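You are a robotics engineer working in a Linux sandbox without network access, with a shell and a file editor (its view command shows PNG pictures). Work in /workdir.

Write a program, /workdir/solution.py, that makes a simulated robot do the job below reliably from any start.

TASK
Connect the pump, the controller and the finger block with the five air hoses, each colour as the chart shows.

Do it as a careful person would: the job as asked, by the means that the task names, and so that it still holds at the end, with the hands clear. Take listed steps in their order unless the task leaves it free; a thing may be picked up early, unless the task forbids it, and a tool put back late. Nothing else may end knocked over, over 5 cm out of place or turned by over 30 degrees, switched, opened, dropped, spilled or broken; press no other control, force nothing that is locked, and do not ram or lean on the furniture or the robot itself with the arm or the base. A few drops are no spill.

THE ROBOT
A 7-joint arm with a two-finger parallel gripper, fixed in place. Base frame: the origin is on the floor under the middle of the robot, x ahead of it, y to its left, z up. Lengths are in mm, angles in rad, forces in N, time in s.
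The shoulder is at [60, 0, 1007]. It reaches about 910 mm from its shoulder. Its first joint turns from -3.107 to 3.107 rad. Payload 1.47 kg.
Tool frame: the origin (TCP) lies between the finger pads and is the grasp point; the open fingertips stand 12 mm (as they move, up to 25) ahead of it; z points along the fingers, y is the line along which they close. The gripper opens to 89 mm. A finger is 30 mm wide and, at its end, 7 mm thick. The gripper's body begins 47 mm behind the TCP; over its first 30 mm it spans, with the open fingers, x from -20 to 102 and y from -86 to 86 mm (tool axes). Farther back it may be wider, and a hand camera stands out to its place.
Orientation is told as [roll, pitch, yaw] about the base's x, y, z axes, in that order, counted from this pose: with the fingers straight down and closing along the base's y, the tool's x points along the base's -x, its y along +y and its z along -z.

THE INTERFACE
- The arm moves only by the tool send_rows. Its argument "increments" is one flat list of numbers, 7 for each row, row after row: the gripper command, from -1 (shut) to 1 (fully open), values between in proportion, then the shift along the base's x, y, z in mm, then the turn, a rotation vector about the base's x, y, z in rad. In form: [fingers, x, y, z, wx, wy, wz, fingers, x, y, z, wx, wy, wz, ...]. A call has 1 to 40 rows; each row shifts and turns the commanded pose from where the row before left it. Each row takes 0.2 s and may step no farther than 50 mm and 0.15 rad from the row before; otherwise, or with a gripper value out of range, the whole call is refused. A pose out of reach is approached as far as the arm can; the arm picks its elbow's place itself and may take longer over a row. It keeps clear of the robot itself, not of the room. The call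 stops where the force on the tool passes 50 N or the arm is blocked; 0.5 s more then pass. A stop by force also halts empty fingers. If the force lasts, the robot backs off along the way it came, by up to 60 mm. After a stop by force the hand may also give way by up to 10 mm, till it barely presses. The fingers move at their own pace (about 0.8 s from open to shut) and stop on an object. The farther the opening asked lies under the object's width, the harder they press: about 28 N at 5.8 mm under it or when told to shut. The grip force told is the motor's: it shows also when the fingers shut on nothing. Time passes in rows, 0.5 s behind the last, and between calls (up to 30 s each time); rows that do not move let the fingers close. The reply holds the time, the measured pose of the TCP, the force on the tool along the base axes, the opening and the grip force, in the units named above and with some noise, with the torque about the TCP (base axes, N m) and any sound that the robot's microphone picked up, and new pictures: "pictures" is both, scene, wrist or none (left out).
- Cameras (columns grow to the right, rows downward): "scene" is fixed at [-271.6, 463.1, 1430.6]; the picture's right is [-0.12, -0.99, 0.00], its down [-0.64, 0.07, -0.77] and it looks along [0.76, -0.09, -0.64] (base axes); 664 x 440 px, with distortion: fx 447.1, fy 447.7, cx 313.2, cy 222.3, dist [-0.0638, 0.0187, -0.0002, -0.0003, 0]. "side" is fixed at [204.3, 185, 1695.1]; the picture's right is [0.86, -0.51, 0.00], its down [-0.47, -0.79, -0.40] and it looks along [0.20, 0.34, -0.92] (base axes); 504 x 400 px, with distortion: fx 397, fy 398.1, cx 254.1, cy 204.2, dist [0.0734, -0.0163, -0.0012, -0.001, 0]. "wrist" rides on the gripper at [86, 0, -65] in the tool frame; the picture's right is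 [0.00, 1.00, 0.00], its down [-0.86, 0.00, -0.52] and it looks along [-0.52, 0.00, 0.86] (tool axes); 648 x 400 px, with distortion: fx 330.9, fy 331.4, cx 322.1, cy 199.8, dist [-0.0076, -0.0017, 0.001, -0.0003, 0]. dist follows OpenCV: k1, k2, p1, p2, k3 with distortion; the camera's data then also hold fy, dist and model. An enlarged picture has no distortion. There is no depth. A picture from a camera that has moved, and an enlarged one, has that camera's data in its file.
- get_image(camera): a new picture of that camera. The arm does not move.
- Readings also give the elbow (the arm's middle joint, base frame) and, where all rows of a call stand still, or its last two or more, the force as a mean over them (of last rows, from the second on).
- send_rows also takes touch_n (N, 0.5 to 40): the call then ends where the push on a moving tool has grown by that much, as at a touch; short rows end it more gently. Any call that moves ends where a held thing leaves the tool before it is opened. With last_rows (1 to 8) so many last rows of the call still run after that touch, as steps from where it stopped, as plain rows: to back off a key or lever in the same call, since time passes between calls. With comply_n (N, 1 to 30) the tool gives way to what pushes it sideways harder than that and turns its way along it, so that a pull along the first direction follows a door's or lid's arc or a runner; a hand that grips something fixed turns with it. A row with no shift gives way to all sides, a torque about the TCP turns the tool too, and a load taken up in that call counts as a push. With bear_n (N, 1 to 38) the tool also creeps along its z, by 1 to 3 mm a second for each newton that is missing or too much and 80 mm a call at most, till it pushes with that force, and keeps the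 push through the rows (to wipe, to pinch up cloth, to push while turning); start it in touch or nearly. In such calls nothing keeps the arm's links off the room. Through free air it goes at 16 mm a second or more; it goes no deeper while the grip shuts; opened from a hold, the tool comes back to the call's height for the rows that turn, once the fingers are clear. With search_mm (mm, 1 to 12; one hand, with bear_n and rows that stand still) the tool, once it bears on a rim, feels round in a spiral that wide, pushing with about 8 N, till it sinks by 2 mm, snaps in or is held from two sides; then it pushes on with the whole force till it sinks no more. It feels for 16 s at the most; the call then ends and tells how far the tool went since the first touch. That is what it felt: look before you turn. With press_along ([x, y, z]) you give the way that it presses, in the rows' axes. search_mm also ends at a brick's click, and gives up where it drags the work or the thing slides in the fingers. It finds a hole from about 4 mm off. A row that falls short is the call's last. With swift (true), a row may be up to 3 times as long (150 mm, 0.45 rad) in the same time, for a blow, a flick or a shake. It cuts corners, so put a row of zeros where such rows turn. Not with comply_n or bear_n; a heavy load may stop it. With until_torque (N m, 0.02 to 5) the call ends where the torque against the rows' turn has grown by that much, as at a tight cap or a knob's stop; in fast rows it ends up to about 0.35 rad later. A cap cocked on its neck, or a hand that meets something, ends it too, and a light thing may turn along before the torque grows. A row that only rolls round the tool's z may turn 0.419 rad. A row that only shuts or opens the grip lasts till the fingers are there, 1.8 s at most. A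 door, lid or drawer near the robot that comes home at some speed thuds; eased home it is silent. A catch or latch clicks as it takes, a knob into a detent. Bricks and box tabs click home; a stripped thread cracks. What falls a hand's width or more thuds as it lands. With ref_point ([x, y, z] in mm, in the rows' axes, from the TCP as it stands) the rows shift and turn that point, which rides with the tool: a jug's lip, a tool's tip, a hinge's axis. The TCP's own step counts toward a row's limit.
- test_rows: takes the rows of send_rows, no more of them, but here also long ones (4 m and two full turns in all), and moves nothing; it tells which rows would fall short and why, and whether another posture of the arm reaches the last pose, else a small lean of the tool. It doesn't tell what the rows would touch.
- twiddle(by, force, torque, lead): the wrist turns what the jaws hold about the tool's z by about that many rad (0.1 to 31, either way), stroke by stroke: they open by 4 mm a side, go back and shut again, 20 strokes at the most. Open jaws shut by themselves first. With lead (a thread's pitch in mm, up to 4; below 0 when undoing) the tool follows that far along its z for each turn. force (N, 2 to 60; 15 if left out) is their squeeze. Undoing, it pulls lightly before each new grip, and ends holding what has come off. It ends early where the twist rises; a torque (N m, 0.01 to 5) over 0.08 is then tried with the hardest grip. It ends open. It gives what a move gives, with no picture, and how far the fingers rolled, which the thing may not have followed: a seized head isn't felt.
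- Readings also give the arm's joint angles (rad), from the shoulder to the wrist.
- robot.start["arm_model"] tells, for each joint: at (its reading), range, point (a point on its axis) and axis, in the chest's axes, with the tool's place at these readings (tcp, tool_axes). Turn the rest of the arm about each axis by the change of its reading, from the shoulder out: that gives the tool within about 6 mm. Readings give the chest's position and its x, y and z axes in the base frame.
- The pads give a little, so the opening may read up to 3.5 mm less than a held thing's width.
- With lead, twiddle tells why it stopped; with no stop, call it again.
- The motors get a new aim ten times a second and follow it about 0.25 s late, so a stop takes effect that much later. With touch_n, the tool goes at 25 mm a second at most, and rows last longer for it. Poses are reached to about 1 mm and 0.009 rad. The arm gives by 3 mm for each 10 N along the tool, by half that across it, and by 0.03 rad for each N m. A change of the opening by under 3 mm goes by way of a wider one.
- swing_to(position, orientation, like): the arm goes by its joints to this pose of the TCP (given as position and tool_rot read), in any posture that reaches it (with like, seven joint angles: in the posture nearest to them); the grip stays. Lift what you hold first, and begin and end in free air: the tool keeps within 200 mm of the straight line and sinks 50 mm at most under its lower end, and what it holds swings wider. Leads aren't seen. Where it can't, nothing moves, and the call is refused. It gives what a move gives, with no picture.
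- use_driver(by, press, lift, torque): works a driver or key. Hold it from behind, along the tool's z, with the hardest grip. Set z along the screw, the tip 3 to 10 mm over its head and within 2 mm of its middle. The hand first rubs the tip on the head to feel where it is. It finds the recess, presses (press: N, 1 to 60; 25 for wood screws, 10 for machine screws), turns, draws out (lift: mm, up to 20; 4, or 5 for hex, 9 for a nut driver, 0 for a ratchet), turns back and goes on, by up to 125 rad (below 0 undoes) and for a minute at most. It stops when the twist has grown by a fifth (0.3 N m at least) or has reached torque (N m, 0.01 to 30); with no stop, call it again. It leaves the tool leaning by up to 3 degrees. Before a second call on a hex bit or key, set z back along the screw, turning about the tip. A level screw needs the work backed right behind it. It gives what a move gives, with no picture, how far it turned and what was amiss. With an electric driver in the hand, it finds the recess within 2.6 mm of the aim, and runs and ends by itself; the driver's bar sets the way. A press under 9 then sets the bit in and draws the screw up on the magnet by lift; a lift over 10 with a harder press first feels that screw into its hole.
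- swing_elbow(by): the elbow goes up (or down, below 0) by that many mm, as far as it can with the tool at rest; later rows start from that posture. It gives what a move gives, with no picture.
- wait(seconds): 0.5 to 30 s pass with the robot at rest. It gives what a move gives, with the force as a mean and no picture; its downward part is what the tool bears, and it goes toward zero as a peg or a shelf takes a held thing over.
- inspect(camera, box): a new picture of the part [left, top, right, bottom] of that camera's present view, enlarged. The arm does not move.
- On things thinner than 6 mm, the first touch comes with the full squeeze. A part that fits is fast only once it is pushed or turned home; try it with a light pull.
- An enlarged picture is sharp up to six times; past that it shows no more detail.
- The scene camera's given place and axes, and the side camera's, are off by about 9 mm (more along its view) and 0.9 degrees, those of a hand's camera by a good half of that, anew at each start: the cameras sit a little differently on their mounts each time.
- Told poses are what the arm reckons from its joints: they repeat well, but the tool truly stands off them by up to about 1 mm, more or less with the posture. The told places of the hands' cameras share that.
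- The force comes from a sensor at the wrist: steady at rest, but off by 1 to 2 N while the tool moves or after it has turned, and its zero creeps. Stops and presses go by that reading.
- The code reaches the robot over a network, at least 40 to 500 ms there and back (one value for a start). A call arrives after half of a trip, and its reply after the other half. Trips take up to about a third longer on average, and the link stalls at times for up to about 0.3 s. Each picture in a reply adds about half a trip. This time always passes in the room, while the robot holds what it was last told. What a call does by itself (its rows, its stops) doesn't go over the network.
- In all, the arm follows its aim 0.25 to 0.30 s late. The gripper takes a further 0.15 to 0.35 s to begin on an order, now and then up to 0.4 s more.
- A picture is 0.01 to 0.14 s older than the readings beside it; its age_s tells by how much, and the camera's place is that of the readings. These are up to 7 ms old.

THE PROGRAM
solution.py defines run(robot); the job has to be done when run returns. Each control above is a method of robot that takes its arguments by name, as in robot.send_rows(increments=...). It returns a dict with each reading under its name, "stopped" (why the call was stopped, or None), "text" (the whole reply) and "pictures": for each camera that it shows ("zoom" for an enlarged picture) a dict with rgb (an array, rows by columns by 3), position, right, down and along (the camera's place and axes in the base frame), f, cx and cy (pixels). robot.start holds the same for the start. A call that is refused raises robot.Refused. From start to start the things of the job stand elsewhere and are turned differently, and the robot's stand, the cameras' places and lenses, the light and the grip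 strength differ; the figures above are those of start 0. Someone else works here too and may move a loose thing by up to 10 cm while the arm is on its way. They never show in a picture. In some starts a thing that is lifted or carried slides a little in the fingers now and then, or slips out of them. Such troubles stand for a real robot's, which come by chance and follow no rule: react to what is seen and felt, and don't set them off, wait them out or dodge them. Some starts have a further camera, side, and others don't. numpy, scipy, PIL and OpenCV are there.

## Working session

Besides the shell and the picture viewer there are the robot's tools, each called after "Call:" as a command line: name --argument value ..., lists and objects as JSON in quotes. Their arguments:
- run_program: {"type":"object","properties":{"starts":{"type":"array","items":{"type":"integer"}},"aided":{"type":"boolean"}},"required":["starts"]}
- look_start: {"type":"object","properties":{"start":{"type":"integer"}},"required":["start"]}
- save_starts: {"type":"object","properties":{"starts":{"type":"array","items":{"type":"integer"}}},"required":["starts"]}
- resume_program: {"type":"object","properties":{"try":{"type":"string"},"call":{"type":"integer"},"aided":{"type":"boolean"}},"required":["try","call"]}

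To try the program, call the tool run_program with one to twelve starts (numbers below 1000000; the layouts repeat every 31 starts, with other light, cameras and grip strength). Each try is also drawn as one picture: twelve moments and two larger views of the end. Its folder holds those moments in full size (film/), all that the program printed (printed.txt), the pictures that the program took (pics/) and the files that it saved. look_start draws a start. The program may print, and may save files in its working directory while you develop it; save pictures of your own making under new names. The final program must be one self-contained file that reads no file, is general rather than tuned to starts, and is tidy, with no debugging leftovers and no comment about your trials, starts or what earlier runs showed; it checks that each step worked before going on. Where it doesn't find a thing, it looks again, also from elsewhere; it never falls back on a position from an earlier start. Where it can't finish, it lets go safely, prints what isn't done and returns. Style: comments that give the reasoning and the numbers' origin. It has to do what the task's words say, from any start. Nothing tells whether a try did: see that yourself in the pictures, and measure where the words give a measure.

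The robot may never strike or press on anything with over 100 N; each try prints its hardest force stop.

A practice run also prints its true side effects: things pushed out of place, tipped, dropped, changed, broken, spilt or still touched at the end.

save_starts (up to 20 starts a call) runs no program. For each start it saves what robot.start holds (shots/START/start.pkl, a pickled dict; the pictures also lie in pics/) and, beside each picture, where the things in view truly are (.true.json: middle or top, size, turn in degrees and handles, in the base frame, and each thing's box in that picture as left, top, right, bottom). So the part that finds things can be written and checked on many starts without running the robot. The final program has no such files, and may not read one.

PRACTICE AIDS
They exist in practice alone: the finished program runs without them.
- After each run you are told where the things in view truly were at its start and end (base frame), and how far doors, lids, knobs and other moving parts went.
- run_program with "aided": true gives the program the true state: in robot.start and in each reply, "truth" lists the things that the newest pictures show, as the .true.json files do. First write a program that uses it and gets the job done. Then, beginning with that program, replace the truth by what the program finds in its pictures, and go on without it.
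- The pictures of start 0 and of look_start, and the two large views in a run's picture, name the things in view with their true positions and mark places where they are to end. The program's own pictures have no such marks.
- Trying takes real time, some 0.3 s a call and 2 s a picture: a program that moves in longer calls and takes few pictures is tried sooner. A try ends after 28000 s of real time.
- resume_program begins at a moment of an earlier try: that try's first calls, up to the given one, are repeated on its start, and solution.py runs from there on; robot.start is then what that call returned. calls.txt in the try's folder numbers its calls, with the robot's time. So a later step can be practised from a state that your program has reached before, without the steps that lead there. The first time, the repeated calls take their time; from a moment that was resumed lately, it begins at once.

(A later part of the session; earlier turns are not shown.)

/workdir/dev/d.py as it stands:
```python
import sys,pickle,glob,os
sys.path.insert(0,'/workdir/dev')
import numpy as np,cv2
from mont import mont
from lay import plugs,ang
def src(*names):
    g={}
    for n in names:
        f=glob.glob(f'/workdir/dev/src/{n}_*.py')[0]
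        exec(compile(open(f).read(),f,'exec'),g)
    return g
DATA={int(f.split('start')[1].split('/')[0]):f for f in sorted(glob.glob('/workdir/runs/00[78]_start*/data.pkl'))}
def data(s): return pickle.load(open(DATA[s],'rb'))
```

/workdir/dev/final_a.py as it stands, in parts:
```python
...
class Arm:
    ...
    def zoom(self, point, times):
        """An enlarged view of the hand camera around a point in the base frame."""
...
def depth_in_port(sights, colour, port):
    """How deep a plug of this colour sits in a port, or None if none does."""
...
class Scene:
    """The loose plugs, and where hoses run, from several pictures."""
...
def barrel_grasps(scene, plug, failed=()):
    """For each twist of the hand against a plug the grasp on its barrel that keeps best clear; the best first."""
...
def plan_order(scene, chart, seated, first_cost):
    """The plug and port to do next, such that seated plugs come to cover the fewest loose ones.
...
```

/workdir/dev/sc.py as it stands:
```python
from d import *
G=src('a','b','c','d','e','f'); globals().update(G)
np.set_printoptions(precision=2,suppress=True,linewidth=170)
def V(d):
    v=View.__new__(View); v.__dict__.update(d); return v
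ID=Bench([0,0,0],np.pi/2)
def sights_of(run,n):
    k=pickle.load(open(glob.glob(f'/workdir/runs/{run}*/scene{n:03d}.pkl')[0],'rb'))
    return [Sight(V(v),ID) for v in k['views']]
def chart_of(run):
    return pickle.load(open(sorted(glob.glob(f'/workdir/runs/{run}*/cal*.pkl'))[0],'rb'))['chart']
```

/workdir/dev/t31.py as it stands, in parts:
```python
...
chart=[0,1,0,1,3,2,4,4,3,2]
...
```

Call:
run_program --starts '[156,157,158,160,162,164,165,166,168,169,172,173]'

```text
start 156: the program ran to its end; ended at 1200 s after 410 calls; force stops 0; side effects: none; picture: runs/032_start156/film.png
truly, at the start (base frame, mm): red air hose middle [159.0, 442.0, 743.0]; red hose plug middle [276.0, 514.0, 746.0], turned -68.0 degrees; red hose plug middle [293.0, 471.0, 746.0], turned -68.0 degrees; yellow air hose middle [53.0, 466.0, 743.0]; yellow hose plug middle [170.0, 538.0, 746.0], turned -68.0 degrees; yellow hose plug middle [187.0, 495.0, 746.0], turned -68.0 degrees; blue air hose middle [427.0, 195.0, 743.0]; blue hose plug middle [531.0, 282.0, 746.0], turned -59.0 degrees; blue hose plug middle [552.0, 254.0, 746.0], turned -60.0 degrees; green air hose middle [293.0, 345.0, 743.0]; green hose plug middle [363.0, 463.0, 746.0], turned -40.0 degrees; green hose plug middle [398.0, 433.0, 746.0], turned -40.0 degrees; white air hose middle [318.0, 254.0, 744.0]; white hose plug middle [404.0, 356.0, 748.0], turned 145.0 degrees; white hose plug middle [436.0, 313.0, 746.0], turned 112.0 degrees; hose chart middle [604.0, 591.0, 956.0], turned -50.0 degrees
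truly, at the end (base frame, mm): red air hose middle [199.0, 483.0, 763.0]; red hose plug middle [241.0, 626.0, 785.0], turned -44.0 degrees; red hose plug middle [340.0, 528.0, 785.0], turned -45.0 degrees; yellow air hose middle [230.0, 451.0, 763.0]; yellow hose plug middle [273.0, 595.0, 785.0], turned -44.0 degrees; yellow hose plug middle [369.0, 498.0, 784.0], turned -45.0 degrees; blue air hose middle [401.0, 290.0, 767.0]; blue hose plug middle [405.0, 462.0, 784.0], turned -45.0 degrees; blue hose plug middle [557.0, 310.0, 784.0], turned -45.0 degrees; green air hose middle [415.0, 278.0, 767.0]; green hose plug middle [434.0, 433.0, 785.0], turned -45.0 degrees; green hose plug middle [587.0, 280.0, 785.0], turned -46.0 degrees; white air hose middle [405.0, 284.0, 766.0]; white hose plug middle [464.0, 403.0, 784.0], turned 135.0 degrees; white hose plug middle [528.0, 340.0, 785.0], turned 135.0 degrees; vent riser middle [20.0, 727.0, 775.0], turned -45.0 degrees
All ten plugs are in their ports.

start 157: the program ran to its end; ended at 782 s after 294 calls; force stops 0; side effects: none; picture: runs/032_start157/film.png
truly, at the start (base frame, mm): red air hose middle [234.0, 342.0, 744.0]; red hose plug middle [346.0, 419.0, 746.0], turned -65.0 degrees; red hose plug middle [367.0, 377.0, 746.0], turned -66.0 degrees; yellow air hose middle [169.0, 381.0, 744.0]; yellow hose plug middle [236.0, 502.0, 746.0], turned -39.0 degrees; yellow hose plug middle [270.0, 472.0, 746.0], turned -38.0 degrees; blue air hose middle [526.0, 84.0, 743.0]; blue hose plug middle [591.0, 205.0, 746.0], turned -38.0 degrees; blue hose plug middle [628.0, 176.0, 746.0], turned -38.0 degrees; green air hose middle [336.0, 237.0, 743.0]; green hose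 plug middle [420.0, 345.0, 746.0], turned -47.0 degrees; green hose plug middle [452.0, 312.0, 746.0], turned -47.0 degrees; white air hose middle [427.0, 180.0, 743.0]; white hose plug middle [496.0, 298.0, 746.0], turned -40.0 degrees; white hose plug middle [531.0, 269.0, 746.0], turned -40.0 degrees; vent riser middle [91.0, 656.0, 775.0], turned -45.0 degrees
truly, at the end (base frame, mm): red air hose middle [276.0, 420.0, 766.0]; red hose plug middle [410.0, 457.0, 785.0], turned -45.0 degrees; red hose plug middle [312.0, 555.0, 785.0], turned -45.0 degrees; yellow air hose middle [299.0, 383.0, 762.0]; yellow hose plug middle [343.0, 524.0, 784.0], turned -45.0 degrees; yellow hose plug middle [440.0, 427.0, 784.0], turned -46.0 degrees; blue air hose middle [473.0, 220.0, 765.0]; blue hose plug middle [475.0, 392.0, 785.0], turned -44.0 degrees; blue hose plug middle [628.0, 239.0, 784.0], turned -45.0 degrees; green air hose middle [486.0, 207.0, 767.0]; green hose plug middle [505.0, 362.0, 785.0], turned -45.0 degrees; green hose plug middle [658.0, 210.0, 785.0], turned -45.0 degrees; white air hose middle [472.0, 207.0, 760.0]; white hose plug middle [535.0, 332.0, 784.0], turned -45.0 degrees; white hose plug middle [598.0, 269.0, 784.0], turned -45.0 degrees; hose chart middle [629.0, 543.0, 956.0], turned -53.0 degrees
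All ten plugs are in their ports.

start 158: the program ran to its end; ended at 683 s after 260 calls; force stops 0; side effects: none; picture: runs/032_start158/film.png
truly, at the start (base frame, mm): red air hose middle [228.0, 389.0, 743.0]; red hose plug middle [298.0, 507.0, 746.0], turned -40.0 degrees; red hose plug middle [333.0, 477.0, 746.0], turned -40.0 degrees; yellow air hose middle [136.0, 443.0, 743.0]; yellow hose plug middle [203.0, 563.0, 746.0], turned -39.0 degrees; yellow hose plug middle [239.0, 534.0, 746.0], turned -39.0 degrees; blue air hose middle [398.0, 214.0, 743.0]; blue hose plug middle [496.0, 311.0, 746.0], turned -55.0 degrees; blue hose plug middle [522.0, 273.0, 746.0], turned -55.0 degrees; green air hose middle [298.0, 327.0, 743.0]; green hose plug middle [377.0, 439.0, 746.0], turned -45.0 degrees; green hose plug middle [410.0, 407.0, 746.0], turned -45.0 degrees; white air hose middle [351.0, 270.0, 743.0]; white hose plug middle [434.0, 379.0, 746.0], turned -47.0 degrees; white hose plug middle [465.0, 346.0, 746.0], turned -47.0 degrees; hose chart middle [600.0, 606.0, 956.0], turned -49.0 degrees
truly, at the end (base frame, mm): red air hose middle [211.0, 474.0, 765.0]; red hose plug middle [241.0, 626.0, 785.0], turned -45.0 degrees; red hose plug middle [339.0, 528.0, 784.0], turned -46.0 degrees; yellow air hose middle [221.0, 460.0, 765.0]; yellow hose plug middle [272.0, 595.0, 784.0], turned -45.0 degrees; yellow hose plug middle [369.0, 498.0, 785.0], turned -46.0 degrees; blue air hose middle [402.0, 290.0, 766.0]; blue hose plug middle [405.0, 462.0, 785.0], turned -44.0 degrees; blue hose plug middle [557.0, 310.0, 785.0], turned -45.0 degrees; green air hose middle [415.0, 276.0, 767.0]; green hose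 plug middle [434.0, 433.0, 785.0], turned -44.0 degrees; green hose plug middle [587.0, 280.0, 785.0], turned -46.0 degrees; white air hose middle [393.0, 288.0, 761.0]; white hose plug middle [464.0, 403.0, 784.0], turned -45.0 degrees; white hose plug middle [528.0, 340.0, 785.0], turned -45.0 degrees; vent riser middle [20.0, 727.0, 775.0], turned -45.0 degrees
All ten plugs are in their ports.

start 160: the simulator could not run this start; take another

start 162: the program ran to its end; ended at 959 s after 329 calls; force stops 0; side effects: none; picture: runs/032_start162/film.png
truly, at the start (base frame, mm): red air hose middle [327.0, 383.0, 743.0]; red hose plug middle [412.0, 488.0, 746.0], turned -48.0 degrees; red hose plug middle [446.0, 457.0, 746.0], turned -49.0 degrees; yellow air hose middle [200.0, 394.0, 744.0]; yellow hose plug middle [274.0, 507.0, 748.0], turned 150.0 degrees; yellow hose plug middle [299.0, 481.0, 746.0], turned 128.0 degrees; blue air hose middle [585.0, 96.0, 743.0]; blue hose plug middle [617.0, 229.0, 746.0], turned -23.0 degrees; blue hose plug middle [659.0, 211.0, 746.0], turned -23.0 degrees; green air hose middle [365.0, 289.0, 743.0]; green hose plug middle [446.0, 400.0, 746.0], turned -46.0 degrees; green hose plug middle [478.0, 367.0, 746.0], turned -46.0 degrees; white air hose middle [477.0, 208.0, 743.0]; white hose plug middle [511.0, 341.0, 746.0], turned -24.0 degrees; white hose plug middle [553.0, 323.0, 746.0], turned -24.0 degrees
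truly, at the end (base frame, mm): red air hose middle [320.0, 436.0, 772.0]; red hose plug middle [347.0, 591.0, 785.0], turned -45.0 degrees; red hose plug middle [445.0, 492.0, 786.0], turned -46.0 degrees; yellow air hose middle [337.0, 426.0, 768.0]; yellow hose plug middle [379.0, 559.0, 785.0], turned 135.0 degrees; yellow hose plug middle [475.0, 463.0, 785.0], turned 134.0 degrees; blue air hose middle [510.0, 273.0, 766.0]; blue hose plug middle [663.0, 275.0, 785.0], turned -47.0 degrees; blue hose plug middle [511.0, 427.0, 785.0], turned -44.0 degrees; green air hose middle [527.0, 233.0, 767.0]; green hose plug middle [541.0, 397.0, 785.0], turned -43.0 degrees; green hose plug middle [693.0, 245.0, 785.0], turned -46.0 degrees; white air hose middle [511.0, 240.0, 760.0]; white hose plug middle [570.0, 367.0, 785.0], turned -45.0 degrees; white hose plug middle [634.0, 304.0, 784.0], turned -45.0 degrees; vent riser middle [126.0, 692.0, 775.0], turned -45.0 degrees
All ten plugs are in their ports.

start 164: the program ran to its end; ended at 763 s after 266 calls; force stops 0; side effects: none; picture: runs/032_start164/film.png
truly, at the start (base frame, mm): red air hose middle [158.0, 503.0, 743.0]; red hose plug middle [268.0, 586.0, 746.0], turned -62.0 degrees; red hose plug middle [289.0, 545.0, 746.0], turned -62.0 degrees; yellow air hose middle [80.0, 617.0, 743.0]; yellow hose plug middle [193.0, 695.0, 746.0], turned -65.0 degrees; yellow hose plug middle [213.0, 653.0, 746.0], turned -65.0 degrees; blue air hose middle [392.0, 280.0, 743.0]; blue hose plug middle [501.0, 364.0, 746.0], turned -62.0 degrees; blue hose plug middle [522.0, 324.0, 746.0], turned -62.0 degrees; green air hose middle [260.0, 454.0, 743.0]; green hose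 plug middle [360.0, 548.0, 746.0], turned -56.0 degrees; green hose plug middle [385.0, 510.0, 746.0], turned -56.0 degrees; white air hose middle [239.0, 317.0, 743.0]; white hose plug middle [307.0, 436.0, 746.0], turned -39.0 degrees; white hose plug middle [343.0, 407.0, 746.0], turned -39.0 degrees
truly, at the end (base frame, mm): red air hose middle [209.0, 546.0, 762.0]; red hose plug middle [241.0, 697.0, 785.0], turned -45.0 degrees; red hose plug middle [340.0, 598.0, 785.0], turned -45.0 degrees; yellow air hose middle [219.0, 535.0, 763.0]; yellow hose plug middle [272.0, 666.0, 785.0], turned -45.0 degrees; yellow hose plug middle [369.0, 569.0, 784.0], turned -46.0 degrees; blue air hose middle [405.0, 361.0, 764.0]; blue hose plug middle [405.0, 533.0, 784.0], turned -44.0 degrees; blue hose plug middle [557.0, 381.0, 785.0], turned -46.0 degrees; green air hose middle [417.0, 355.0, 773.0]; green hose plug middle [587.0, 351.0, 785.0], turned -46.0 degrees; green hose plug middle [434.0, 504.0, 785.0], turned -46.0 degrees; white air hose middle [404.0, 347.0, 763.0]; white hose plug middle [464.0, 474.0, 785.0], turned -46.0 degrees; white hose plug middle [527.0, 410.0, 785.0], turned -45.0 degrees; vent riser middle [20.0, 798.0, 775.0], turned -45.0 degrees
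All ten plugs are in their ports.

start 165: the simulator could not run this start; take another

start 166: the program ran to its end; ended at 749 s after 278 calls; force stops 0; side effects: none; picture: runs/032_start166/film.png
truly, at the start (base frame, mm): red air hose middle [226.0, 334.0, 743.0]; red hose plug middle [322.0, 432.0, 746.0], turned -54.0 degrees; red hose plug middle [349.0, 395.0, 746.0], turned -54.0 degrees; yellow air hose middle [135.0, 506.0, 743.0]; yellow hose plug middle [261.0, 563.0, 746.0], turned -76.0 degrees; yellow hose plug middle [272.0, 518.0, 746.0], turned -76.0 degrees; blue air hose middle [492.0, 47.0, 743.0]; blue hose plug middle [528.0, 180.0, 746.0], turned -25.0 degrees; blue hose plug middle [569.0, 161.0, 746.0], turned -25.0 degrees; green air hose middle [292.0, 275.0, 743.0]; green hose plug middle [387.0, 374.0, 746.0], turned -54.0 degrees; green hose plug middle [415.0, 337.0, 746.0], turned -54.0 degrees; white air hose middle [401.0, 152.0, 743.0]; white hose plug middle [473.0, 269.0, 746.0], turned -41.0 degrees; white hose plug middle [508.0, 239.0, 746.0], turned -41.0 degrees
truly, at the end (base frame, mm): red air hose middle [271.0, 413.0, 759.0]; red hose plug middle [311.0, 555.0, 784.0], turned -46.0 degrees; red hose plug middle [410.0, 457.0, 785.0], turned -45.0 degrees; yellow air hose middle [300.0, 382.0, 762.0]; yellow hose plug middle [343.0, 524.0, 784.0], turned -45.0 degrees; yellow hose plug middle [440.0, 427.0, 784.0], turned -46.0 degrees; blue air hose middle [485.0, 214.0, 765.0]; blue hose plug middle [475.0, 392.0, 784.0], turned -44.0 degrees; blue hose plug middle [628.0, 239.0, 785.0], turned -45.0 degrees; green air hose middle [501.0, 214.0, 766.0]; green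 hose plug middle [657.0, 210.0, 785.0], turned -46.0 degrees; green hose plug middle [505.0, 362.0, 785.0], turned -45.0 degrees; white air hose middle [485.0, 196.0, 762.0]; white hose plug middle [535.0, 332.0, 784.0], turned -45.0 degrees; white hose plug middle [598.0, 269.0, 785.0], turned -45.0 degrees; vent riser middle [91.0, 656.0, 775.0], turned -45.0 degrees
All ten plugs are in their ports.

start 168: the program ran to its end; ended at 905 s after 313 calls; force stops 0; side effects: none; picture: runs/032_start168/film.png
truly, at the start (base frame, mm): red air hose middle [221.0, 364.0, 743.0]; red hose plug middle [295.0, 479.0, 746.0], turned -42.0 degrees; red hose plug middle [329.0, 448.0, 746.0], turned -42.0 degrees; yellow air hose middle [152.0, 402.0, 743.0]; yellow hose plug middle [212.0, 526.0, 746.0], turned -36.0 degrees; yellow hose plug middle [250.0, 499.0, 746.0], turned -36.0 degrees; blue air hose middle [392.0, 137.0, 743.0]; blue hose plug middle [498.0, 226.0, 746.0], turned -60.0 degrees; blue hose plug middle [521.0, 186.0, 746.0], turned -60.0 degrees; green air hose middle [325.0, 324.0, 743.0]; green hose plug middle [415.0, 433.0, 746.0], turned -50.0 degrees; green hose plug middle [438.0, 392.0, 746.0], turned -41.0 degrees; white air hose middle [313.0, 239.0, 744.0]; white hose plug middle [369.0, 363.0, 746.0], turned -34.0 degrees; white hose plug middle [412.0, 337.0, 746.0], turned -36.0 degrees
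truly, at the end (base frame, mm): red air hose middle [244.0, 440.0, 762.0]; red hose plug middle [277.0, 591.0, 785.0], turned -45.0 degrees; red hose plug middle [375.0, 492.0, 785.0], turned -45.0 degrees; yellow air hose middle [254.0, 429.0, 763.0]; yellow hose plug middle [308.0, 559.0, 785.0], turned -45.0 degrees; yellow hose plug middle [405.0, 463.0, 785.0], turned -45.0 degrees; blue air hose middle [430.0, 262.0, 762.0]; blue hose plug middle [440.0, 427.0, 784.0], turned -44.0 degrees; blue hose plug middle [593.0, 275.0, 785.0], turned -45.0 degrees; green air hose middle [456.0, 233.0, 768.0]; green hose plug middle [469.0, 397.0, 785.0], turned -44.0 degrees; green hose plug middle [622.0, 245.0, 785.0], turned -47.0 degrees; white air hose middle [435.0, 244.0, 762.0]; white hose plug middle [499.0, 368.0, 784.0], turned -44.0 degrees; white hose plug middle [563.0, 304.0, 784.0], turned -45.0 degrees; vent riser middle [55.0, 692.0, 775.0], turned -45.0 degrees
All ten plugs are in their ports.

start 169: the program ran to its end; ended at 660 s after 258 calls; force stops 0; side effects: none; picture: runs/032_start169/film.png
truly, at the start (base frame, mm): red air hose middle [265.0, 402.0, 743.0]; red hose plug middle [346.0, 513.0, 746.0], turned -46.0 degrees; red hose plug middle [378.0, 480.0, 746.0], turned -46.0 degrees; yellow air hose middle [156.0, 538.0, 743.0]; yellow hose plug middle [275.0, 606.0, 746.0], turned -70.0 degrees; yellow hose plug middle [291.0, 563.0, 746.0], turned -70.0 degrees; blue air hose middle [467.0, 201.0, 743.0]; blue hose plug middle [581.0, 278.0, 746.0], turned -66.0 degrees; blue hose plug middle [600.0, 236.0, 746.0], turned -66.0 degrees; green air hose middle [368.0, 310.0, 745.0]; green hose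 plug middle [403.0, 442.0, 746.0], turned -20.0 degrees; green hose plug middle [436.0, 429.0, 746.0], turned -22.0 degrees; white air hose middle [371.0, 277.0, 745.0]; white hose plug middle [488.0, 351.0, 747.0], turned -70.0 degrees; white hose plug middle [513.0, 279.0, 746.0], turned -78.0 degrees; hose chart middle [644.0, 624.0, 956.0], turned -42.0 degrees
truly, at the end (base frame, mm): red air hose middle [278.0, 476.0, 762.0]; red hose plug middle [312.0, 625.0, 785.0], turned -43.0 degrees; red hose plug middle [411.0, 527.0, 785.0], turned -44.0 degrees; yellow air hose middle [298.0, 474.0, 766.0]; yellow hose plug middle [440.0, 498.0, 785.0], turned -45.0 degrees; yellow hose plug middle [343.0, 595.0, 785.0], turned -44.0 degrees; blue air hose middle [482.0, 286.0, 763.0]; blue hose plug middle [476.0, 462.0, 785.0], turned -44.0 degrees; blue hose plug middle [628.0, 310.0, 784.0], turned -45.0 degrees; green air hose middle [500.0, 287.0, 767.0]; green hose plug middle [657.0, 280.0, 785.0], turned -47.0 degrees; green hose plug middle [505.0, 433.0, 785.0], turned -44.0 degrees; white air hose middle [481.0, 270.0, 763.0]; white hose plug middle [535.0, 403.0, 784.0], turned -45.0 degrees; white hose plug middle [598.0, 339.0, 785.0], turned -44.0 degrees; vent riser middle [91.0, 727.0, 775.0], turned -45.0 degrees
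All ten plugs are in their ports.

start 172: the program ran to its end; ended at 867 s after 287 calls; force stops 0; side effects: none; picture: runs/032_start172/film.png
truly, at the start (base frame, mm): red air hose middle [182.0, 466.0, 743.0]; red hose plug middle [301.0, 537.0, 746.0], turned -64.0 degrees; red hose plug middle [314.0, 497.0, 746.0], turned -70.0 degrees; yellow air hose middle [126.0, 420.0, 747.0]; yellow hose plug middle [148.0, 549.0, 746.0], turned -178.0 degrees; yellow hose plug middle [126.0, 560.0, 747.0], turned 173.0 degrees; blue air hose middle [403.0, 190.0, 743.0]; blue hose plug middle [488.0, 299.0, 746.0], turned -48.0 degrees; blue hose plug middle [519.0, 265.0, 746.0], turned -48.0 degrees; green air hose middle [200.0, 375.0, 745.0]; green hose plug middle [328.0, 424.0, 746.0], turned -78.0 degrees; green hose plug middle [338.0, 385.0, 746.0], turned -77.0 degrees; white air hose middle [348.0, 291.0, 743.0]; white hose plug middle [430.0, 402.0, 746.0], turned -46.0 degrees; white hose plug middle [462.0, 368.0, 746.0], turned -46.0 degrees
truly, at the end (base frame, mm): red air hose middle [198.0, 484.0, 762.0]; red hose plug middle [241.0, 626.0, 785.0], turned -45.0 degrees; red hose plug middle [339.0, 528.0, 784.0], turned -45.0 degrees; yellow air hose middle [229.0, 452.0, 767.0]; yellow hose plug middle [369.0, 498.0, 785.0], turned 135.0 degrees; yellow hose plug middle [272.0, 595.0, 784.0], turned 135.0 degrees; blue air hose middle [393.0, 297.0, 765.0]; blue hose plug middle [405.0, 462.0, 784.0], turned -45.0 degrees; blue hose plug middle [557.0, 309.0, 785.0], turned -45.0 degrees; green air hose middle [422.0, 268.0, 768.0]; green hose plug middle [434.0, 433.0, 785.0], turned -45.0 degrees; green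 hose plug middle [587.0, 280.0, 785.0], turned -46.0 degrees; white air hose middle [405.0, 274.0, 761.0]; white hose plug middle [464.0, 403.0, 784.0], turned -45.0 degrees; white hose plug middle [528.0, 340.0, 785.0], turned -46.0 degrees; vent riser middle [20.0, 727.0, 775.0], turned -45.0 degrees
All ten plugs are in their ports.

start 173: the program ran to its end; ended at 754 s after 263 calls; force stops 0; side effects: none; picture: runs/032_start173/film.png
truly, at the start (base frame, mm): red air hose middle [243.0, 344.0, 743.0]; red hose plug middle [310.0, 461.0, 746.0], turned -38.0 degrees; red hose plug middle [324.0, 452.0, 746.0], turned -28.0 degrees; yellow air hose middle [209.0, 412.0, 743.0]; yellow hose plug middle [271.0, 535.0, 746.0], turned -36.0 degrees; yellow hose plug middle [308.0, 507.0, 746.0], turned -36.0 degrees; blue air hose middle [453.0, 183.0, 743.0]; blue hose plug middle [554.0, 281.0, 746.0], turned -76.0 degrees; blue hose plug middle [565.0, 236.0, 746.0], turned -76.0 degrees; green air hose middle [282.0, 312.0, 745.0]; green hose plug middle [396.0, 402.0, 746.0], turned -58.0 degrees; green hose plug middle [404.0, 352.0, 746.0], turned -54.0 degrees; white air hose middle [382.0, 190.0, 743.0]; white hose plug middle [451.0, 309.0, 746.0], turned -40.0 degrees; white hose plug middle [487.0, 279.0, 746.0], turned -40.0 degrees; finger core middle [-25.0, 618.0, 767.0], turned -45.0 degrees
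truly, at the end (base frame, mm): red air hose middle [238.0, 445.0, 763.0]; red hose plug middle [277.0, 590.0, 785.0], turned -44.0 degrees; red hose plug middle [375.0, 492.0, 785.0], turned -44.0 degrees; yellow air hose middle [263.0, 418.0, 764.0]; yellow hose plug middle [308.0, 559.0, 784.0], turned -44.0 degrees; yellow hose plug middle [405.0, 462.0, 785.0], turned -45.0 degrees; blue air hose middle [443.0, 252.0, 768.0]; blue hose plug middle [440.0, 427.0, 785.0], turned -45.0 degrees; blue hose plug middle [593.0, 275.0, 785.0], turned -45.0 degrees; green air hose middle [453.0, 238.0, 766.0]; green hose plug middle [470.0, 397.0, 784.0], turned -45.0 degrees; green hose plug middle [622.0, 245.0, 785.0], turned -45.0 degrees; white air hose middle [433.0, 246.0, 761.0]; white hose plug middle [499.0, 368.0, 785.0], turned -45.0 degrees; white hose plug middle [563.0, 304.0, 785.0], turned -44.0 degrees; hose chart middle [600.0, 595.0, 956.0], turned -43.0 degrees
All ten plugs are in their ports.
```

```bash
cd /workdir; cmp solution.py dev/final_a.py && echo "solution.py is the tested file"; ls -d runs/032_*; for s in 160 165; do echo "-- $s"; ls -la runs/032_start$s 2>&1 | head; done; ls runs/032_start156; head -5 runs/032_start156/calls.txt; for d in runs/032_*; do echo $d $(grep -c -i "left the tool" $d/calls.txt) $(cat $d/printed.txt 2>/dev/null); done
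```

```text
solution.py is the tested file
runs/032_start156
runs/032_start157
runs/032_start158
runs/032_start160
runs/032_start162
runs/032_start164
runs/032_start165
runs/032_start166
runs/032_start168
runs/032_start169
runs/032_start172
runs/032_start173
-- 160
total 108
drwxr-xr-x  4 agent agent  4096 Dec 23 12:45 .
drwxr-xr-x 83 agent agent  4096 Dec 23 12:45 ..
drwxr-xr-x  2 agent agent  4096 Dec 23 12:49 .link
drwxr-xr-x  2 agent agent  4096 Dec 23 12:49 pics
-rw-r--r--  1 agent agent     0 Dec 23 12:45 printed.txt
-rw-r--r--  1 agent agent 91405 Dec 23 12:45 solution.py
-- 165
total 108
drwxr-xr-x  4 agent agent  4096 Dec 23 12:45 .
drwxr-xr-x 83 agent agent  4096 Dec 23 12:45 ..
drwxr-xr-x  2 agent agent  4096 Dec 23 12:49 .link
drwxr-xr-x  2 agent agent  4096 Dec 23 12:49 pics
-rw-r--r--  1 agent agent     0 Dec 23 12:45 printed.txt
-rw-r--r--  1 agent agent 91405 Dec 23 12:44 solution.py
calls.txt
film
film.png
pics
printed.txt
solution.py
1 1.9 s send_rows
2 4.6 s send_rows
3 7.0 s send_rows
4 9.6 s send_rows
5 12.0 s send_rows
runs/032_start156 0 All ten plugs are in their ports.
runs/032_start157 0 All ten plugs are in their ports.
runs/032_start158 0 All ten plugs are in their ports.
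runs/032_start160
runs/032_start162 0 All ten plugs are in their ports.
runs/032_start164 0 All ten plugs are in their ports.
runs/032_start165
runs/032_start166 0 All ten plugs are in their ports.
runs/032_start168 0 All ten plugs are in their ports.
runs/032_start169 0 All ten plugs are in their ports.
runs/032_start172 0 All ten plugs are in their ports.
runs/032_start173 0 All ten plugs are in their ports.grep: runs/032_start160/calls.txt: No such file or directory
grep: runs/032_start165/calls.txt: No such file or directory
```

View /workdir/runs/032_start156/film.png

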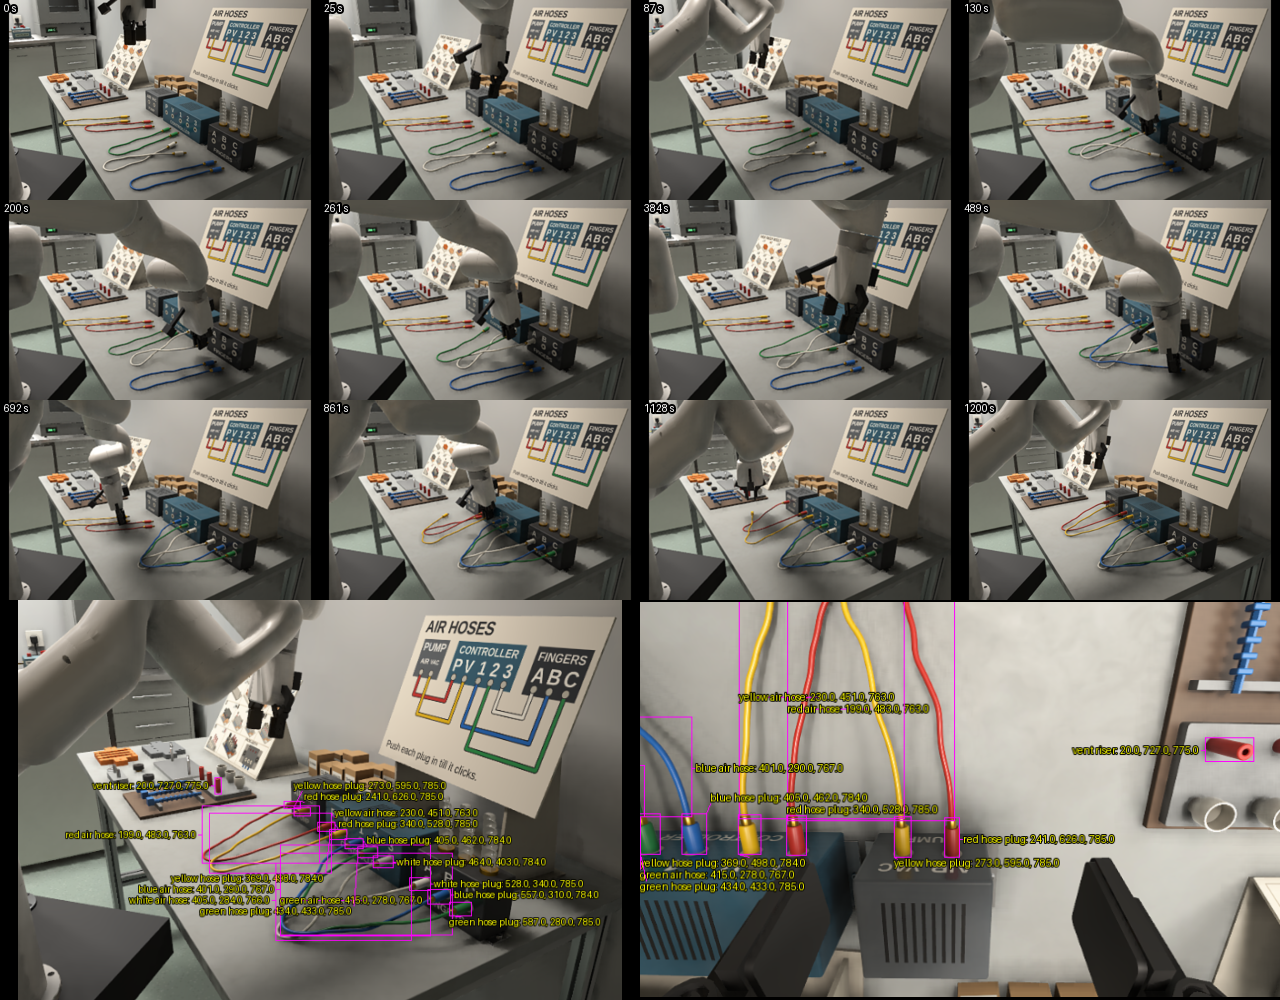

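```bash
cd /workdir; for s in 160 165; do echo "-- $s: $(ls runs/032_start$s/pics | wc -l) files"; ls -l --time-style=full-iso runs/032_start$s/pics | awk '{print $7, $9}' | grep png | (head -2; echo ...; tail -4); ls -l --time-style=full-iso runs/032_start$s/pics | awk '{print $7, $9}' | grep png | tail -3; done; echo; ls -l --time-style=full-iso runs/032_start156/pics | awk '{print $7, $9}' | grep png | sed -n '1p;10p;20p;$p'; df -h /workdir | tail -1; free -m | head -2; du -sh runs
```

```text
-- 160: 66 files
00:00:00.000000000 000_scene.png
00:00:00.000000000 000_side.png
...
00:00:00.000000000 081_wrist.png
00:00:00.000000000 082_wrist.png
00:00:00.000000000 083_wrist.png
-- 165: 66 files
00:00:00.000000000 000_scene.png
00:00:00.000000000 000_side.png
...
00:00:00.000000000 083_wrist.png
00:00:00.000000000 084_wrist.png
00:00:00.000000000 085_wrist.png

00:00:00.000000000 000_scene.png
00:00:00.000000000 009_wrist.png
00:00:00.000000000 024_wrist.png
00:00:00.000000000 458_zoom.png
/dev/vda        252G  8.6G   73G  11% /
               total        used        free      shared  buff/cache   available
Mem:            3984         332        3700          13         151        3651
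7.1G	runs
```

```bash
cd /workdir; ls runs/032_start160/pics | grep png | tr '\n' ' '; echo; ls runs/032_start165/pics | grep png | tr '\n' ' '; echo; python3 - <<'EOF'
import glob, cv2, numpy as np
rows=[]
for s in (160,165):
    fs=sorted(glob.glob(f'/workdir/runs/032_start{s}/pics/*.png'))[-3:]
    ims=[cv2.resize(cv2.imread(f),(430,266)) for f in fs]
    for im,f in zip(ims,fs): cv2.putText(im,f'{s} '+f.split('/')[-1],(4,20),0,.6,(255,0,255),2)
    rows.append(np.hstack(ims))
cv2.imwrite('/workdir/dev/v/cut.png',np.vstack(rows))
EOF
```

```text
000_scene.png 000_side.png 000_wrist.png 001_wrist.png 002_wrist.png 004_wrist.png 005_wrist.png 006_wrist.png 008_wrist.png 009_wrist.png 010_wrist.png 013_wrist.png 015_wrist.png 016_wrist.png 017_wrist.png 026_zoom.png 037_wrist.png 038_wrist.png 040_wrist.png 041_wrist.png 042_wrist.png 051_zoom.png 062_wrist.png 063_wrist.png 064_wrist.png 066_wrist.png 069_wrist.png 077_wrist.png 078_wrist.png 080_wrist.png 081_wrist.png 082_wrist.png 083_wrist.png 
000_scene.png 000_side.png 000_wrist.png 001_wrist.png 002_wrist.png 003_wrist.png 005_wrist.png 006_wrist.png 007_wrist.png 009_wrist.png 010_wrist.png 013_wrist.png 015_wrist.png 016_wrist.png 017_wrist.png 030_wrist.png 031_wrist.png 033_wrist.png 034_wrist.png 035_wrist.png 037_wrist.png 038_wrist.png 047_zoom.png 057_wrist.png 058_wrist.png 059_wrist.png 060_wrist.png 062_wrist.png 070_zoom.png 082_wrist.png 083_wrist.png 084_wrist.png 085_wrist.png 
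```

View /workdir/dev/v/cut.png

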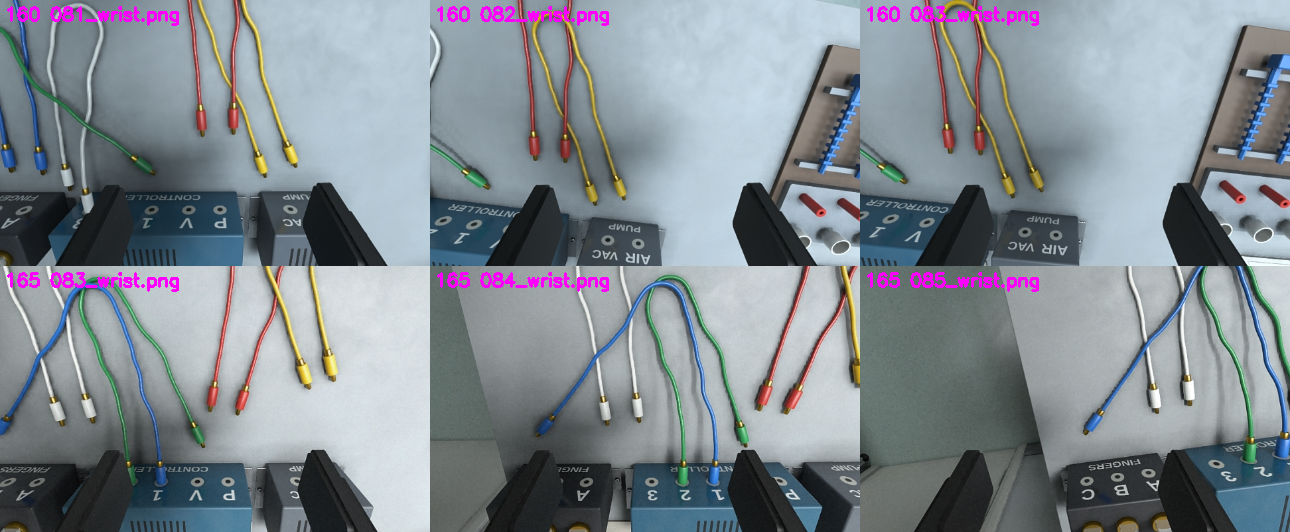

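```bash
cd /workdir/dev; cat > t60.py <<'EOF'
from sc import *
import resource,time
run='031_start128'; chart=chart_of(run)
for n in (14,30,46,106):
    S=sights_of(run,n); t=time.process_time()
    ports={p:x for p in range(10) if (x:=depth_in_port(S,chart[p],p)) is not None}
    sc=Scene(S,chart,ports); t1=time.process_time()
    g=[barrel_grasps(sc,p) for p in sc.loose]
    plan_order(sc,chart,set(ports),[min(x[0].cost,5) if x else 5 for x in g])
    print(n,len(S),'views; cpu %.1f + %.1f s; peak %.0f MB'%(t1-t,time.process_time()-t1,resource.getrusage(resource.RUSAGE_SELF).ru_maxrss/1024))
EOF
python3 t60.py; cmp ../solution.py final_a.py && echo same
```

```text
14 4 views; cpu 7.1 + 5.2 s; peak 281 MB
30 6 views; cpu 8.0 + 5.3 s; peak 441 MB
46 6 views; cpu 7.8 + 5.3 s; peak 491 MB
106 6 views; cpu 7.2 + 4.4 s; peak 500 MB
same
```

Call:
run_program --starts '[191,196,170,171,174,175]'

```text
start 191: the program ran to its end; ended at 605 s after 264 calls; force stops 0; side effects: none; picture: runs/033_start191/film.png
truly, at the start (base frame, mm): red air hose middle [248.0, 424.0, 743.0]; red hose plug middle [323.0, 538.0, 747.0], turned -44.0 degrees; red hose plug middle [356.0, 509.0, 746.0], turned -42.0 degrees; yellow air hose middle [269.0, 500.0, 744.0]; yellow hose plug middle [302.0, 634.0, 746.0], turned -20.0 degrees; yellow hose plug middle [342.0, 615.0, 746.0], turned -25.0 degrees; blue air hose middle [472.0, 281.0, 743.0]; blue hose plug middle [561.0, 386.0, 746.0], turned -50.0 degrees; blue hose plug middle [591.0, 351.0, 746.0], turned -50.0 degrees; green air hose middle [344.0, 434.0, 743.0]; green hose plug middle [438.0, 539.0, 746.0], turned -63.0 degrees; green hose plug middle [459.0, 498.0, 746.0], turned -63.0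 degrees; white air hose middle [409.0, 355.0, 743.0]; white hose plug middle [505.0, 453.0, 746.0], turned -54.0 degrees; white hose plug middle [532.0, 416.0, 746.0], turned -54.0 degrees
truly, at the end (base frame, mm): red air hose middle [287.0, 549.0, 770.0]; red hose plug middle [410.0, 598.0, 784.0], turned 143.0 degrees; red hose plug middle [312.0, 696.0, 785.0], turned -44.0 degrees; yellow air hose middle [295.0, 531.0, 762.0]; yellow hose plug middle [343.0, 665.0, 785.0], turned -45.0 degrees; yellow hose plug middle [440.0, 569.0, 784.0], turned -46.0 degrees; blue air hose middle [475.0, 360.0, 767.0]; blue hose plug middle [476.0, 533.0, 785.0], turned -44.0 degrees; blue hose plug middle [628.0, 381.0, 785.0], turned -45.0 degrees; green air hose middle [487.0, 345.0, 767.0]; green hose plug middle [505.0, 504.0, 785.0], turned -45.0 degrees; green hose plug middle [658.0, 351.0, 785.0], turned -46.0 degrees; white air hose middle [467.0, 354.0, 761.0]; white hose plug middle [535.0, 474.0, 785.0], turned -45.0 degrees; white hose plug middle [598.0, 410.0, 785.0], turned -46.0 degrees; hose chart middle [670.0, 670.0, 956.0], turned -36.0 degrees
All ten plugs are in their ports.

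start 196: the program ran to its end; ended at 928 s after 349 calls; force stops 0; side effects: none; picture: runs/033_start196/film.png
truly, at the start (base frame, mm): red air hose middle [264.0, 351.0, 744.0]; red hose plug middle [366.0, 441.0, 746.0], turned -61.0 degrees; red hose plug middle [390.0, 408.0, 746.0], turned -55.0 degrees; yellow air hose middle [210.0, 358.0, 744.0]; yellow hose plug middle [251.0, 489.0, 746.0], turned -25.0 degrees; yellow hose plug middle [282.0, 473.0, 747.0], turned -20.0 degrees; blue air hose middle [520.0, 131.0, 743.0]; blue hose plug middle [598.0, 245.0, 746.0], turned -44.0 degrees; blue hose plug middle [631.0, 213.0, 746.0], turned -44.0 degrees; green air hose middle [335.0, 316.0, 743.0]; green hose plug middle [440.0, 404.0, 746.0], turned -60.0 degrees; green hose plug middle [463.0, 364.0, 746.0], turned -60.0 degrees; white air hose middle [456.0, 177.0, 743.0]; white hose plug middle [525.0, 296.0, 746.0], turned -39.0 degrees; white hose plug middle [561.0, 267.0, 746.0], turned -39.0 degrees
truly, at the end (base frame, mm): red air hose middle [312.0, 454.0, 763.0]; red hose plug middle [446.0, 492.0, 785.0], turned -46.0 degrees; red hose plug middle [347.0, 591.0, 785.0], turned -45.0 degrees; yellow air hose middle [325.0, 440.0, 764.0]; yellow hose plug middle [378.0, 560.0, 785.0], turned -45.0 degrees; yellow hose plug middle [475.0, 463.0, 785.0], turned -46.0 degrees; blue air hose middle [519.0, 250.0, 765.0]; blue hose plug middle [511.0, 427.0, 785.0], turned -44.0 degrees; blue hose plug middle [663.0, 275.0, 785.0], turned -45.0 degrees; green air hose middle [536.0, 250.0, 768.0]; green hose plug middle [693.0, 245.0, 785.0], turned -47.0 degrees; green hose plug middle [541.0, 397.0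, 785.0], turned -44.0 degrees; white air hose middle [514.0, 237.0, 760.0]; white hose plug middle [570.0, 368.0, 785.0], turned -45.0 degrees; white hose plug middle [634.0, 304.0, 785.0], turned -46.0 degrees; hose chart middle [682.0, 553.0, 956.0], turned -45.0 degrees
All ten plugs are in their ports.

start 170: the program ran to its end; ended at 611 s after 246 calls; force stops 0; side effects: none; picture: runs/033_start170/film.png
truly, at the start (base frame, mm): red air hose middle [229.0, 411.0, 743.0]; red hose plug middle [280.0, 539.0, 746.0], turned -31.0 degrees; red hose plug middle [319.0, 515.0, 746.0], turned -31.0 degrees; yellow air hose middle [90.0, 538.0, 743.0]; yellow hose plug middle [195.0, 627.0, 746.0], turned -60.0 degrees; yellow hose plug middle [219.0, 587.0, 746.0], turned -60.0 degrees; blue air hose middle [411.0, 196.0, 743.0]; blue hose plug middle [507.0, 295.0, 746.0], turned -54.0 degrees; blue hose plug middle [534.0, 258.0, 746.0], turned -54.0 degrees; green air hose middle [301.0, 324.0, 743.0]; green hose plug middle [375.0, 439.0, 746.0], turned -42.0 degrees; green hose plug middle [409.0, 408.0, 746.0], turned -42.0 degrees; white air hose middle [290.0, 223.0, 743.0]; white hose plug middle [368.0, 337.0, 746.0], turned -44.0 degrees; white hose plug middle [401.0, 305.0, 746.0], turned -44.0 degrees
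truly, at the end (base frame, mm): red air hose middle [205.0, 478.0, 763.0]; red hose plug middle [241.0, 626.0, 784.0], turned -45.0 degrees; red hose plug middle [340.0, 527.0, 785.0], turned -44.0 degrees; yellow air hose middle [219.0, 464.0, 765.0]; yellow hose plug middle [272.0, 595.0, 785.0], turned -45.0 degrees; yellow hose plug middle [369.0, 498.0, 784.0], turned -45.0 degrees; blue air hose middle [403.0, 291.0, 765.0]; blue hose plug middle [405.0, 462.0, 785.0], turned -44.0 degrees; blue hose plug middle [557.0, 310.0, 785.0], turned -45.0 degrees; green air hose middle [415.0, 276.0, 766.0]; green hose plug middle [434.0, 433.0, 785.0], turned -45.0 degrees; green hose plug middle [587.0, 280.0, 785.0], turned -46.0 degrees; white air hose middle [400.0, 279.0, 762.0]; white hose plug middle [464.0, 403.0, 785.0], turned -44.0 degrees; white hose plug middle [527.0, 339.0, 785.0], turned -45.0 degrees; vent riser middle [20.0, 727.0, 775.0], turned -45.0 degrees
All ten plugs are in their ports.

start 171: the program ran to its end; ended at 1155 s after 462 calls; force stops 0; side effects: none; picture: runs/033_start171/film.png
truly, at the start (base frame, mm): red air hose middle [193.0, 350.0, 743.0]; red hose plug middle [256.0, 472.0, 746.0], turned -37.0 degrees; red hose plug middle [293.0, 444.0, 746.0], turned -37.0 degrees; yellow air hose middle [131.0, 469.0, 743.0]; yellow hose plug middle [187.0, 594.0, 746.0], turned -34.0 degrees; yellow hose plug middle [225.0, 568.0, 746.0], turned -34.0 degrees; blue air hose middle [358.0, 152.0, 743.0]; blue hose plug middle [432.0, 268.0, 746.0], turned -42.0 degrees; blue hose plug middle [466.0, 237.0, 746.0], turned -42.0 degrees; green air hose middle [298.0, 351.0, 744.0]; green hose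 plug middle [339.0, 487.0, 746.0], turned -25.0 degrees; green hose plug middle [375.0, 459.0, 746.0], turned -23.0 degrees; white air hose middle [288.0, 267.0, 744.0]; white hose plug middle [395.0, 350.0, 746.0], turned -60.0 degrees; white hose plug middle [416.0, 317.0, 746.0], turned -62.0 degrees
truly, at the end (base frame, mm): red air hose middle [211.0, 475.0, 763.0]; red hose plug middle [241.0, 626.0, 785.0], turned -44.0 degrees; red hose plug middle [340.0, 528.0, 784.0], turned -45.0 degrees; yellow air hose middle [224.0, 458.0, 763.0]; yellow hose plug middle [272.0, 595.0, 785.0], turned -45.0 degrees; yellow hose plug middle [369.0, 498.0, 784.0], turned -45.0 degrees; blue air hose middle [405.0, 293.0, 762.0]; blue hose plug middle [405.0, 463.0, 785.0], turned -45.0 degrees; blue hose plug middle [557.0, 310.0, 785.0], turned -46.0 degrees; green air hose middle [424.0, 267.0, 764.0]; green hose plug middle [434.0, 433.0, 784.0], turned -45.0 degrees; green hose plug middle [587.0, 280.0, 785.0], turned -46.0 degrees; white air hose middle [387.0, 324.0, 774.0]; white hose plug middle [464.0, 403.0, 784.0], turned -46.0 degrees; white hose plug middle [527.0, 340.0, 785.0], turned -46.0 degrees; hose chart middle [628.0, 609.0, 956.0], turned -43.0 degrees
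All ten plugs are in their ports.

start 174: the program ran to its end; ended at 558 s after 243 calls; force stops 0; side effects: none; picture: runs/033_start174/film.png
truly, at the start (base frame, mm): red air hose middle [238.0, 408.0, 743.0]; red hose plug middle [363.0, 466.0, 746.0], turned -74.0 degrees; red hose plug middle [375.0, 422.0, 746.0], turned -74.0 degrees; yellow air hose middle [183.0, 491.0, 743.0]; yellow hose plug middle [290.0, 577.0, 746.0], turned -61.0 degrees; yellow hose plug middle [313.0, 536.0, 746.0], turned -61.0 degrees; blue air hose middle [494.0, 146.0, 743.0]; blue hose plug middle [599.0, 236.0, 746.0], turned -59.0 degrees; blue hose plug middle [622.0, 197.0, 746.0], turned -59.0 degrees; green air hose middle [366.0, 322.0, 743.0]; green hose plug middle [481.0, 398.0, 746.0], turned -66.0 degrees; green hose plug middle [500.0, 356.0, 746.0], turned -66.0 degrees; white air hose middle [424.0, 207.0, 743.0]; white hose plug middle [526.0, 299.0, 746.0], turned -57.0 degrees; white hose plug middle [551.0, 260.0, 746.0], turned -57.0 degrees; hose chart middle [685.0, 552.0, 956.0], turned -53.0 degrees
truly, at the end (base frame, mm): red air hose middle [315.0, 440.0, 762.0]; red hose plug middle [347.0, 591.0, 785.0], turned -45.0 degrees; red hose plug middle [446.0, 492.0, 784.0], turned -45.0 degrees; yellow air hose middle [325.0, 429.0, 763.0]; yellow hose plug middle [378.0, 560.0, 785.0], turned -45.0 degrees; yellow hose plug middle [475.0, 463.0, 784.0], turned -46.0 degrees; blue air hose middle [506.0, 255.0, 766.0]; blue hose plug middle [511.0, 427.0, 784.0], turned -45.0 degrees; blue hose plug middle [663.0, 274.0, 784.0], turned -45.0 degrees; green air hose middle [523.0, 240.0, 766.0]; green hose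 plug middle [540.0, 397.0, 785.0], turned -45.0 degrees; green hose plug middle [693.0, 245.0, 784.0], turned -46.0 degrees; white air hose middle [499.0, 253.0, 760.0]; white hose plug middle [570.0, 368.0, 784.0], turned -45.0 degrees; white hose plug middle [634.0, 304.0, 784.0], turned -45.0 degrees; hose chart middle [685.0, 552.0, 956.0], turned -53.0 degrees
All ten plugs are in their ports.

start 175: the program ran to its end; ended at 703 s after 277 calls; force stops 0; side effects: none; picture: runs/033_start175/film.png
truly, at the start (base frame, mm): red air hose middle [186.0, 457.0, 743.0]; red hose plug middle [252.0, 577.0, 746.0], turned -38.0 degrees; red hose plug middle [288.0, 549.0, 746.0], turned -38.0 degrees; yellow air hose middle [80.0, 628.0, 743.0]; yellow hose plug middle [191.0, 710.0, 746.0], turned -63.0 degrees; yellow hose plug middle [211.0, 668.0, 746.0], turned -63.0 degrees; blue air hose middle [475.0, 220.0, 743.0]; blue hose plug middle [485.0, 357.0, 746.0], turned -14.0 degrees; blue hose plug middle [530.0, 346.0, 746.0], turned -14.0 degrees; green air hose middle [253.0, 418.0, 747.0]; green hose plug middle [328.0, 524.0, 746.0], turned -34.0 degrees; green hose plug middle [366.0, 499.0, 746.0], turned -34.0 degrees; white air hose middle [260.0, 326.0, 743.0]; white hose plug middle [330.0, 444.0, 746.0], turned -40.0 degrees; white hose plug middle [365.0, 414.0, 746.0], turned -40.0 degrees
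truly, at the end (base frame, mm): red air hose middle [199.0, 553.0, 762.0]; red hose plug middle [241.0, 696.0, 784.0], turned -44.0 degrees; red hose plug middle [340.0, 598.0, 785.0], turned -45.0 degrees; yellow air hose middle [229.0, 522.0, 765.0]; yellow hose plug middle [272.0, 665.0, 785.0], turned -45.0 degrees; yellow hose plug middle [369.0, 569.0, 785.0], turned -45.0 degrees; blue air hose middle [406.0, 360.0, 769.0]; blue hose plug middle [405.0, 533.0, 785.0], turned -45.0 degrees; blue hose plug middle [557.0, 381.0, 785.0], turned -45.0 degrees; green air hose middle [421.0, 361.0, 777.0]; green hose plug middle [587.0, 351.0, 785.0], turned -45.0 degrees; green hose plug middle [434.0, 504.0, 785.0], turned -45.0 degrees; white air hose middle [408.0, 343.0, 764.0]; white hose plug middle [464.0, 474.0, 785.0], turned -45.0 degrees; white hose plug middle [528.0, 410.0, 785.0], turned -45.0 degrees; vent riser middle [20.0, 798.0, 775.0], turned -45.0 degrees
All ten plugs are in their ports.
```

```bash
cd /workdir; python3 - <<'EOF'
import glob, cv2, numpy as np
fs=sorted(glob.glob('/workdir/runs/033_start191/pics/*zoom.png'))[-10:]
ims=[cv2.resize(cv2.imread(f),(256,158)) for f in fs]
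for im,f in zip(ims,fs): cv2.putText(im,f.split('/')[-1][:3],(4,16),0,.5,(255,0,255),1)
cv2.imwrite('/workdir/dev/v/z191.png',np.vstack([np.hstack(ims[:5]),np.hstack(ims[5:])]))
EOF
```

```text
(no output)
```

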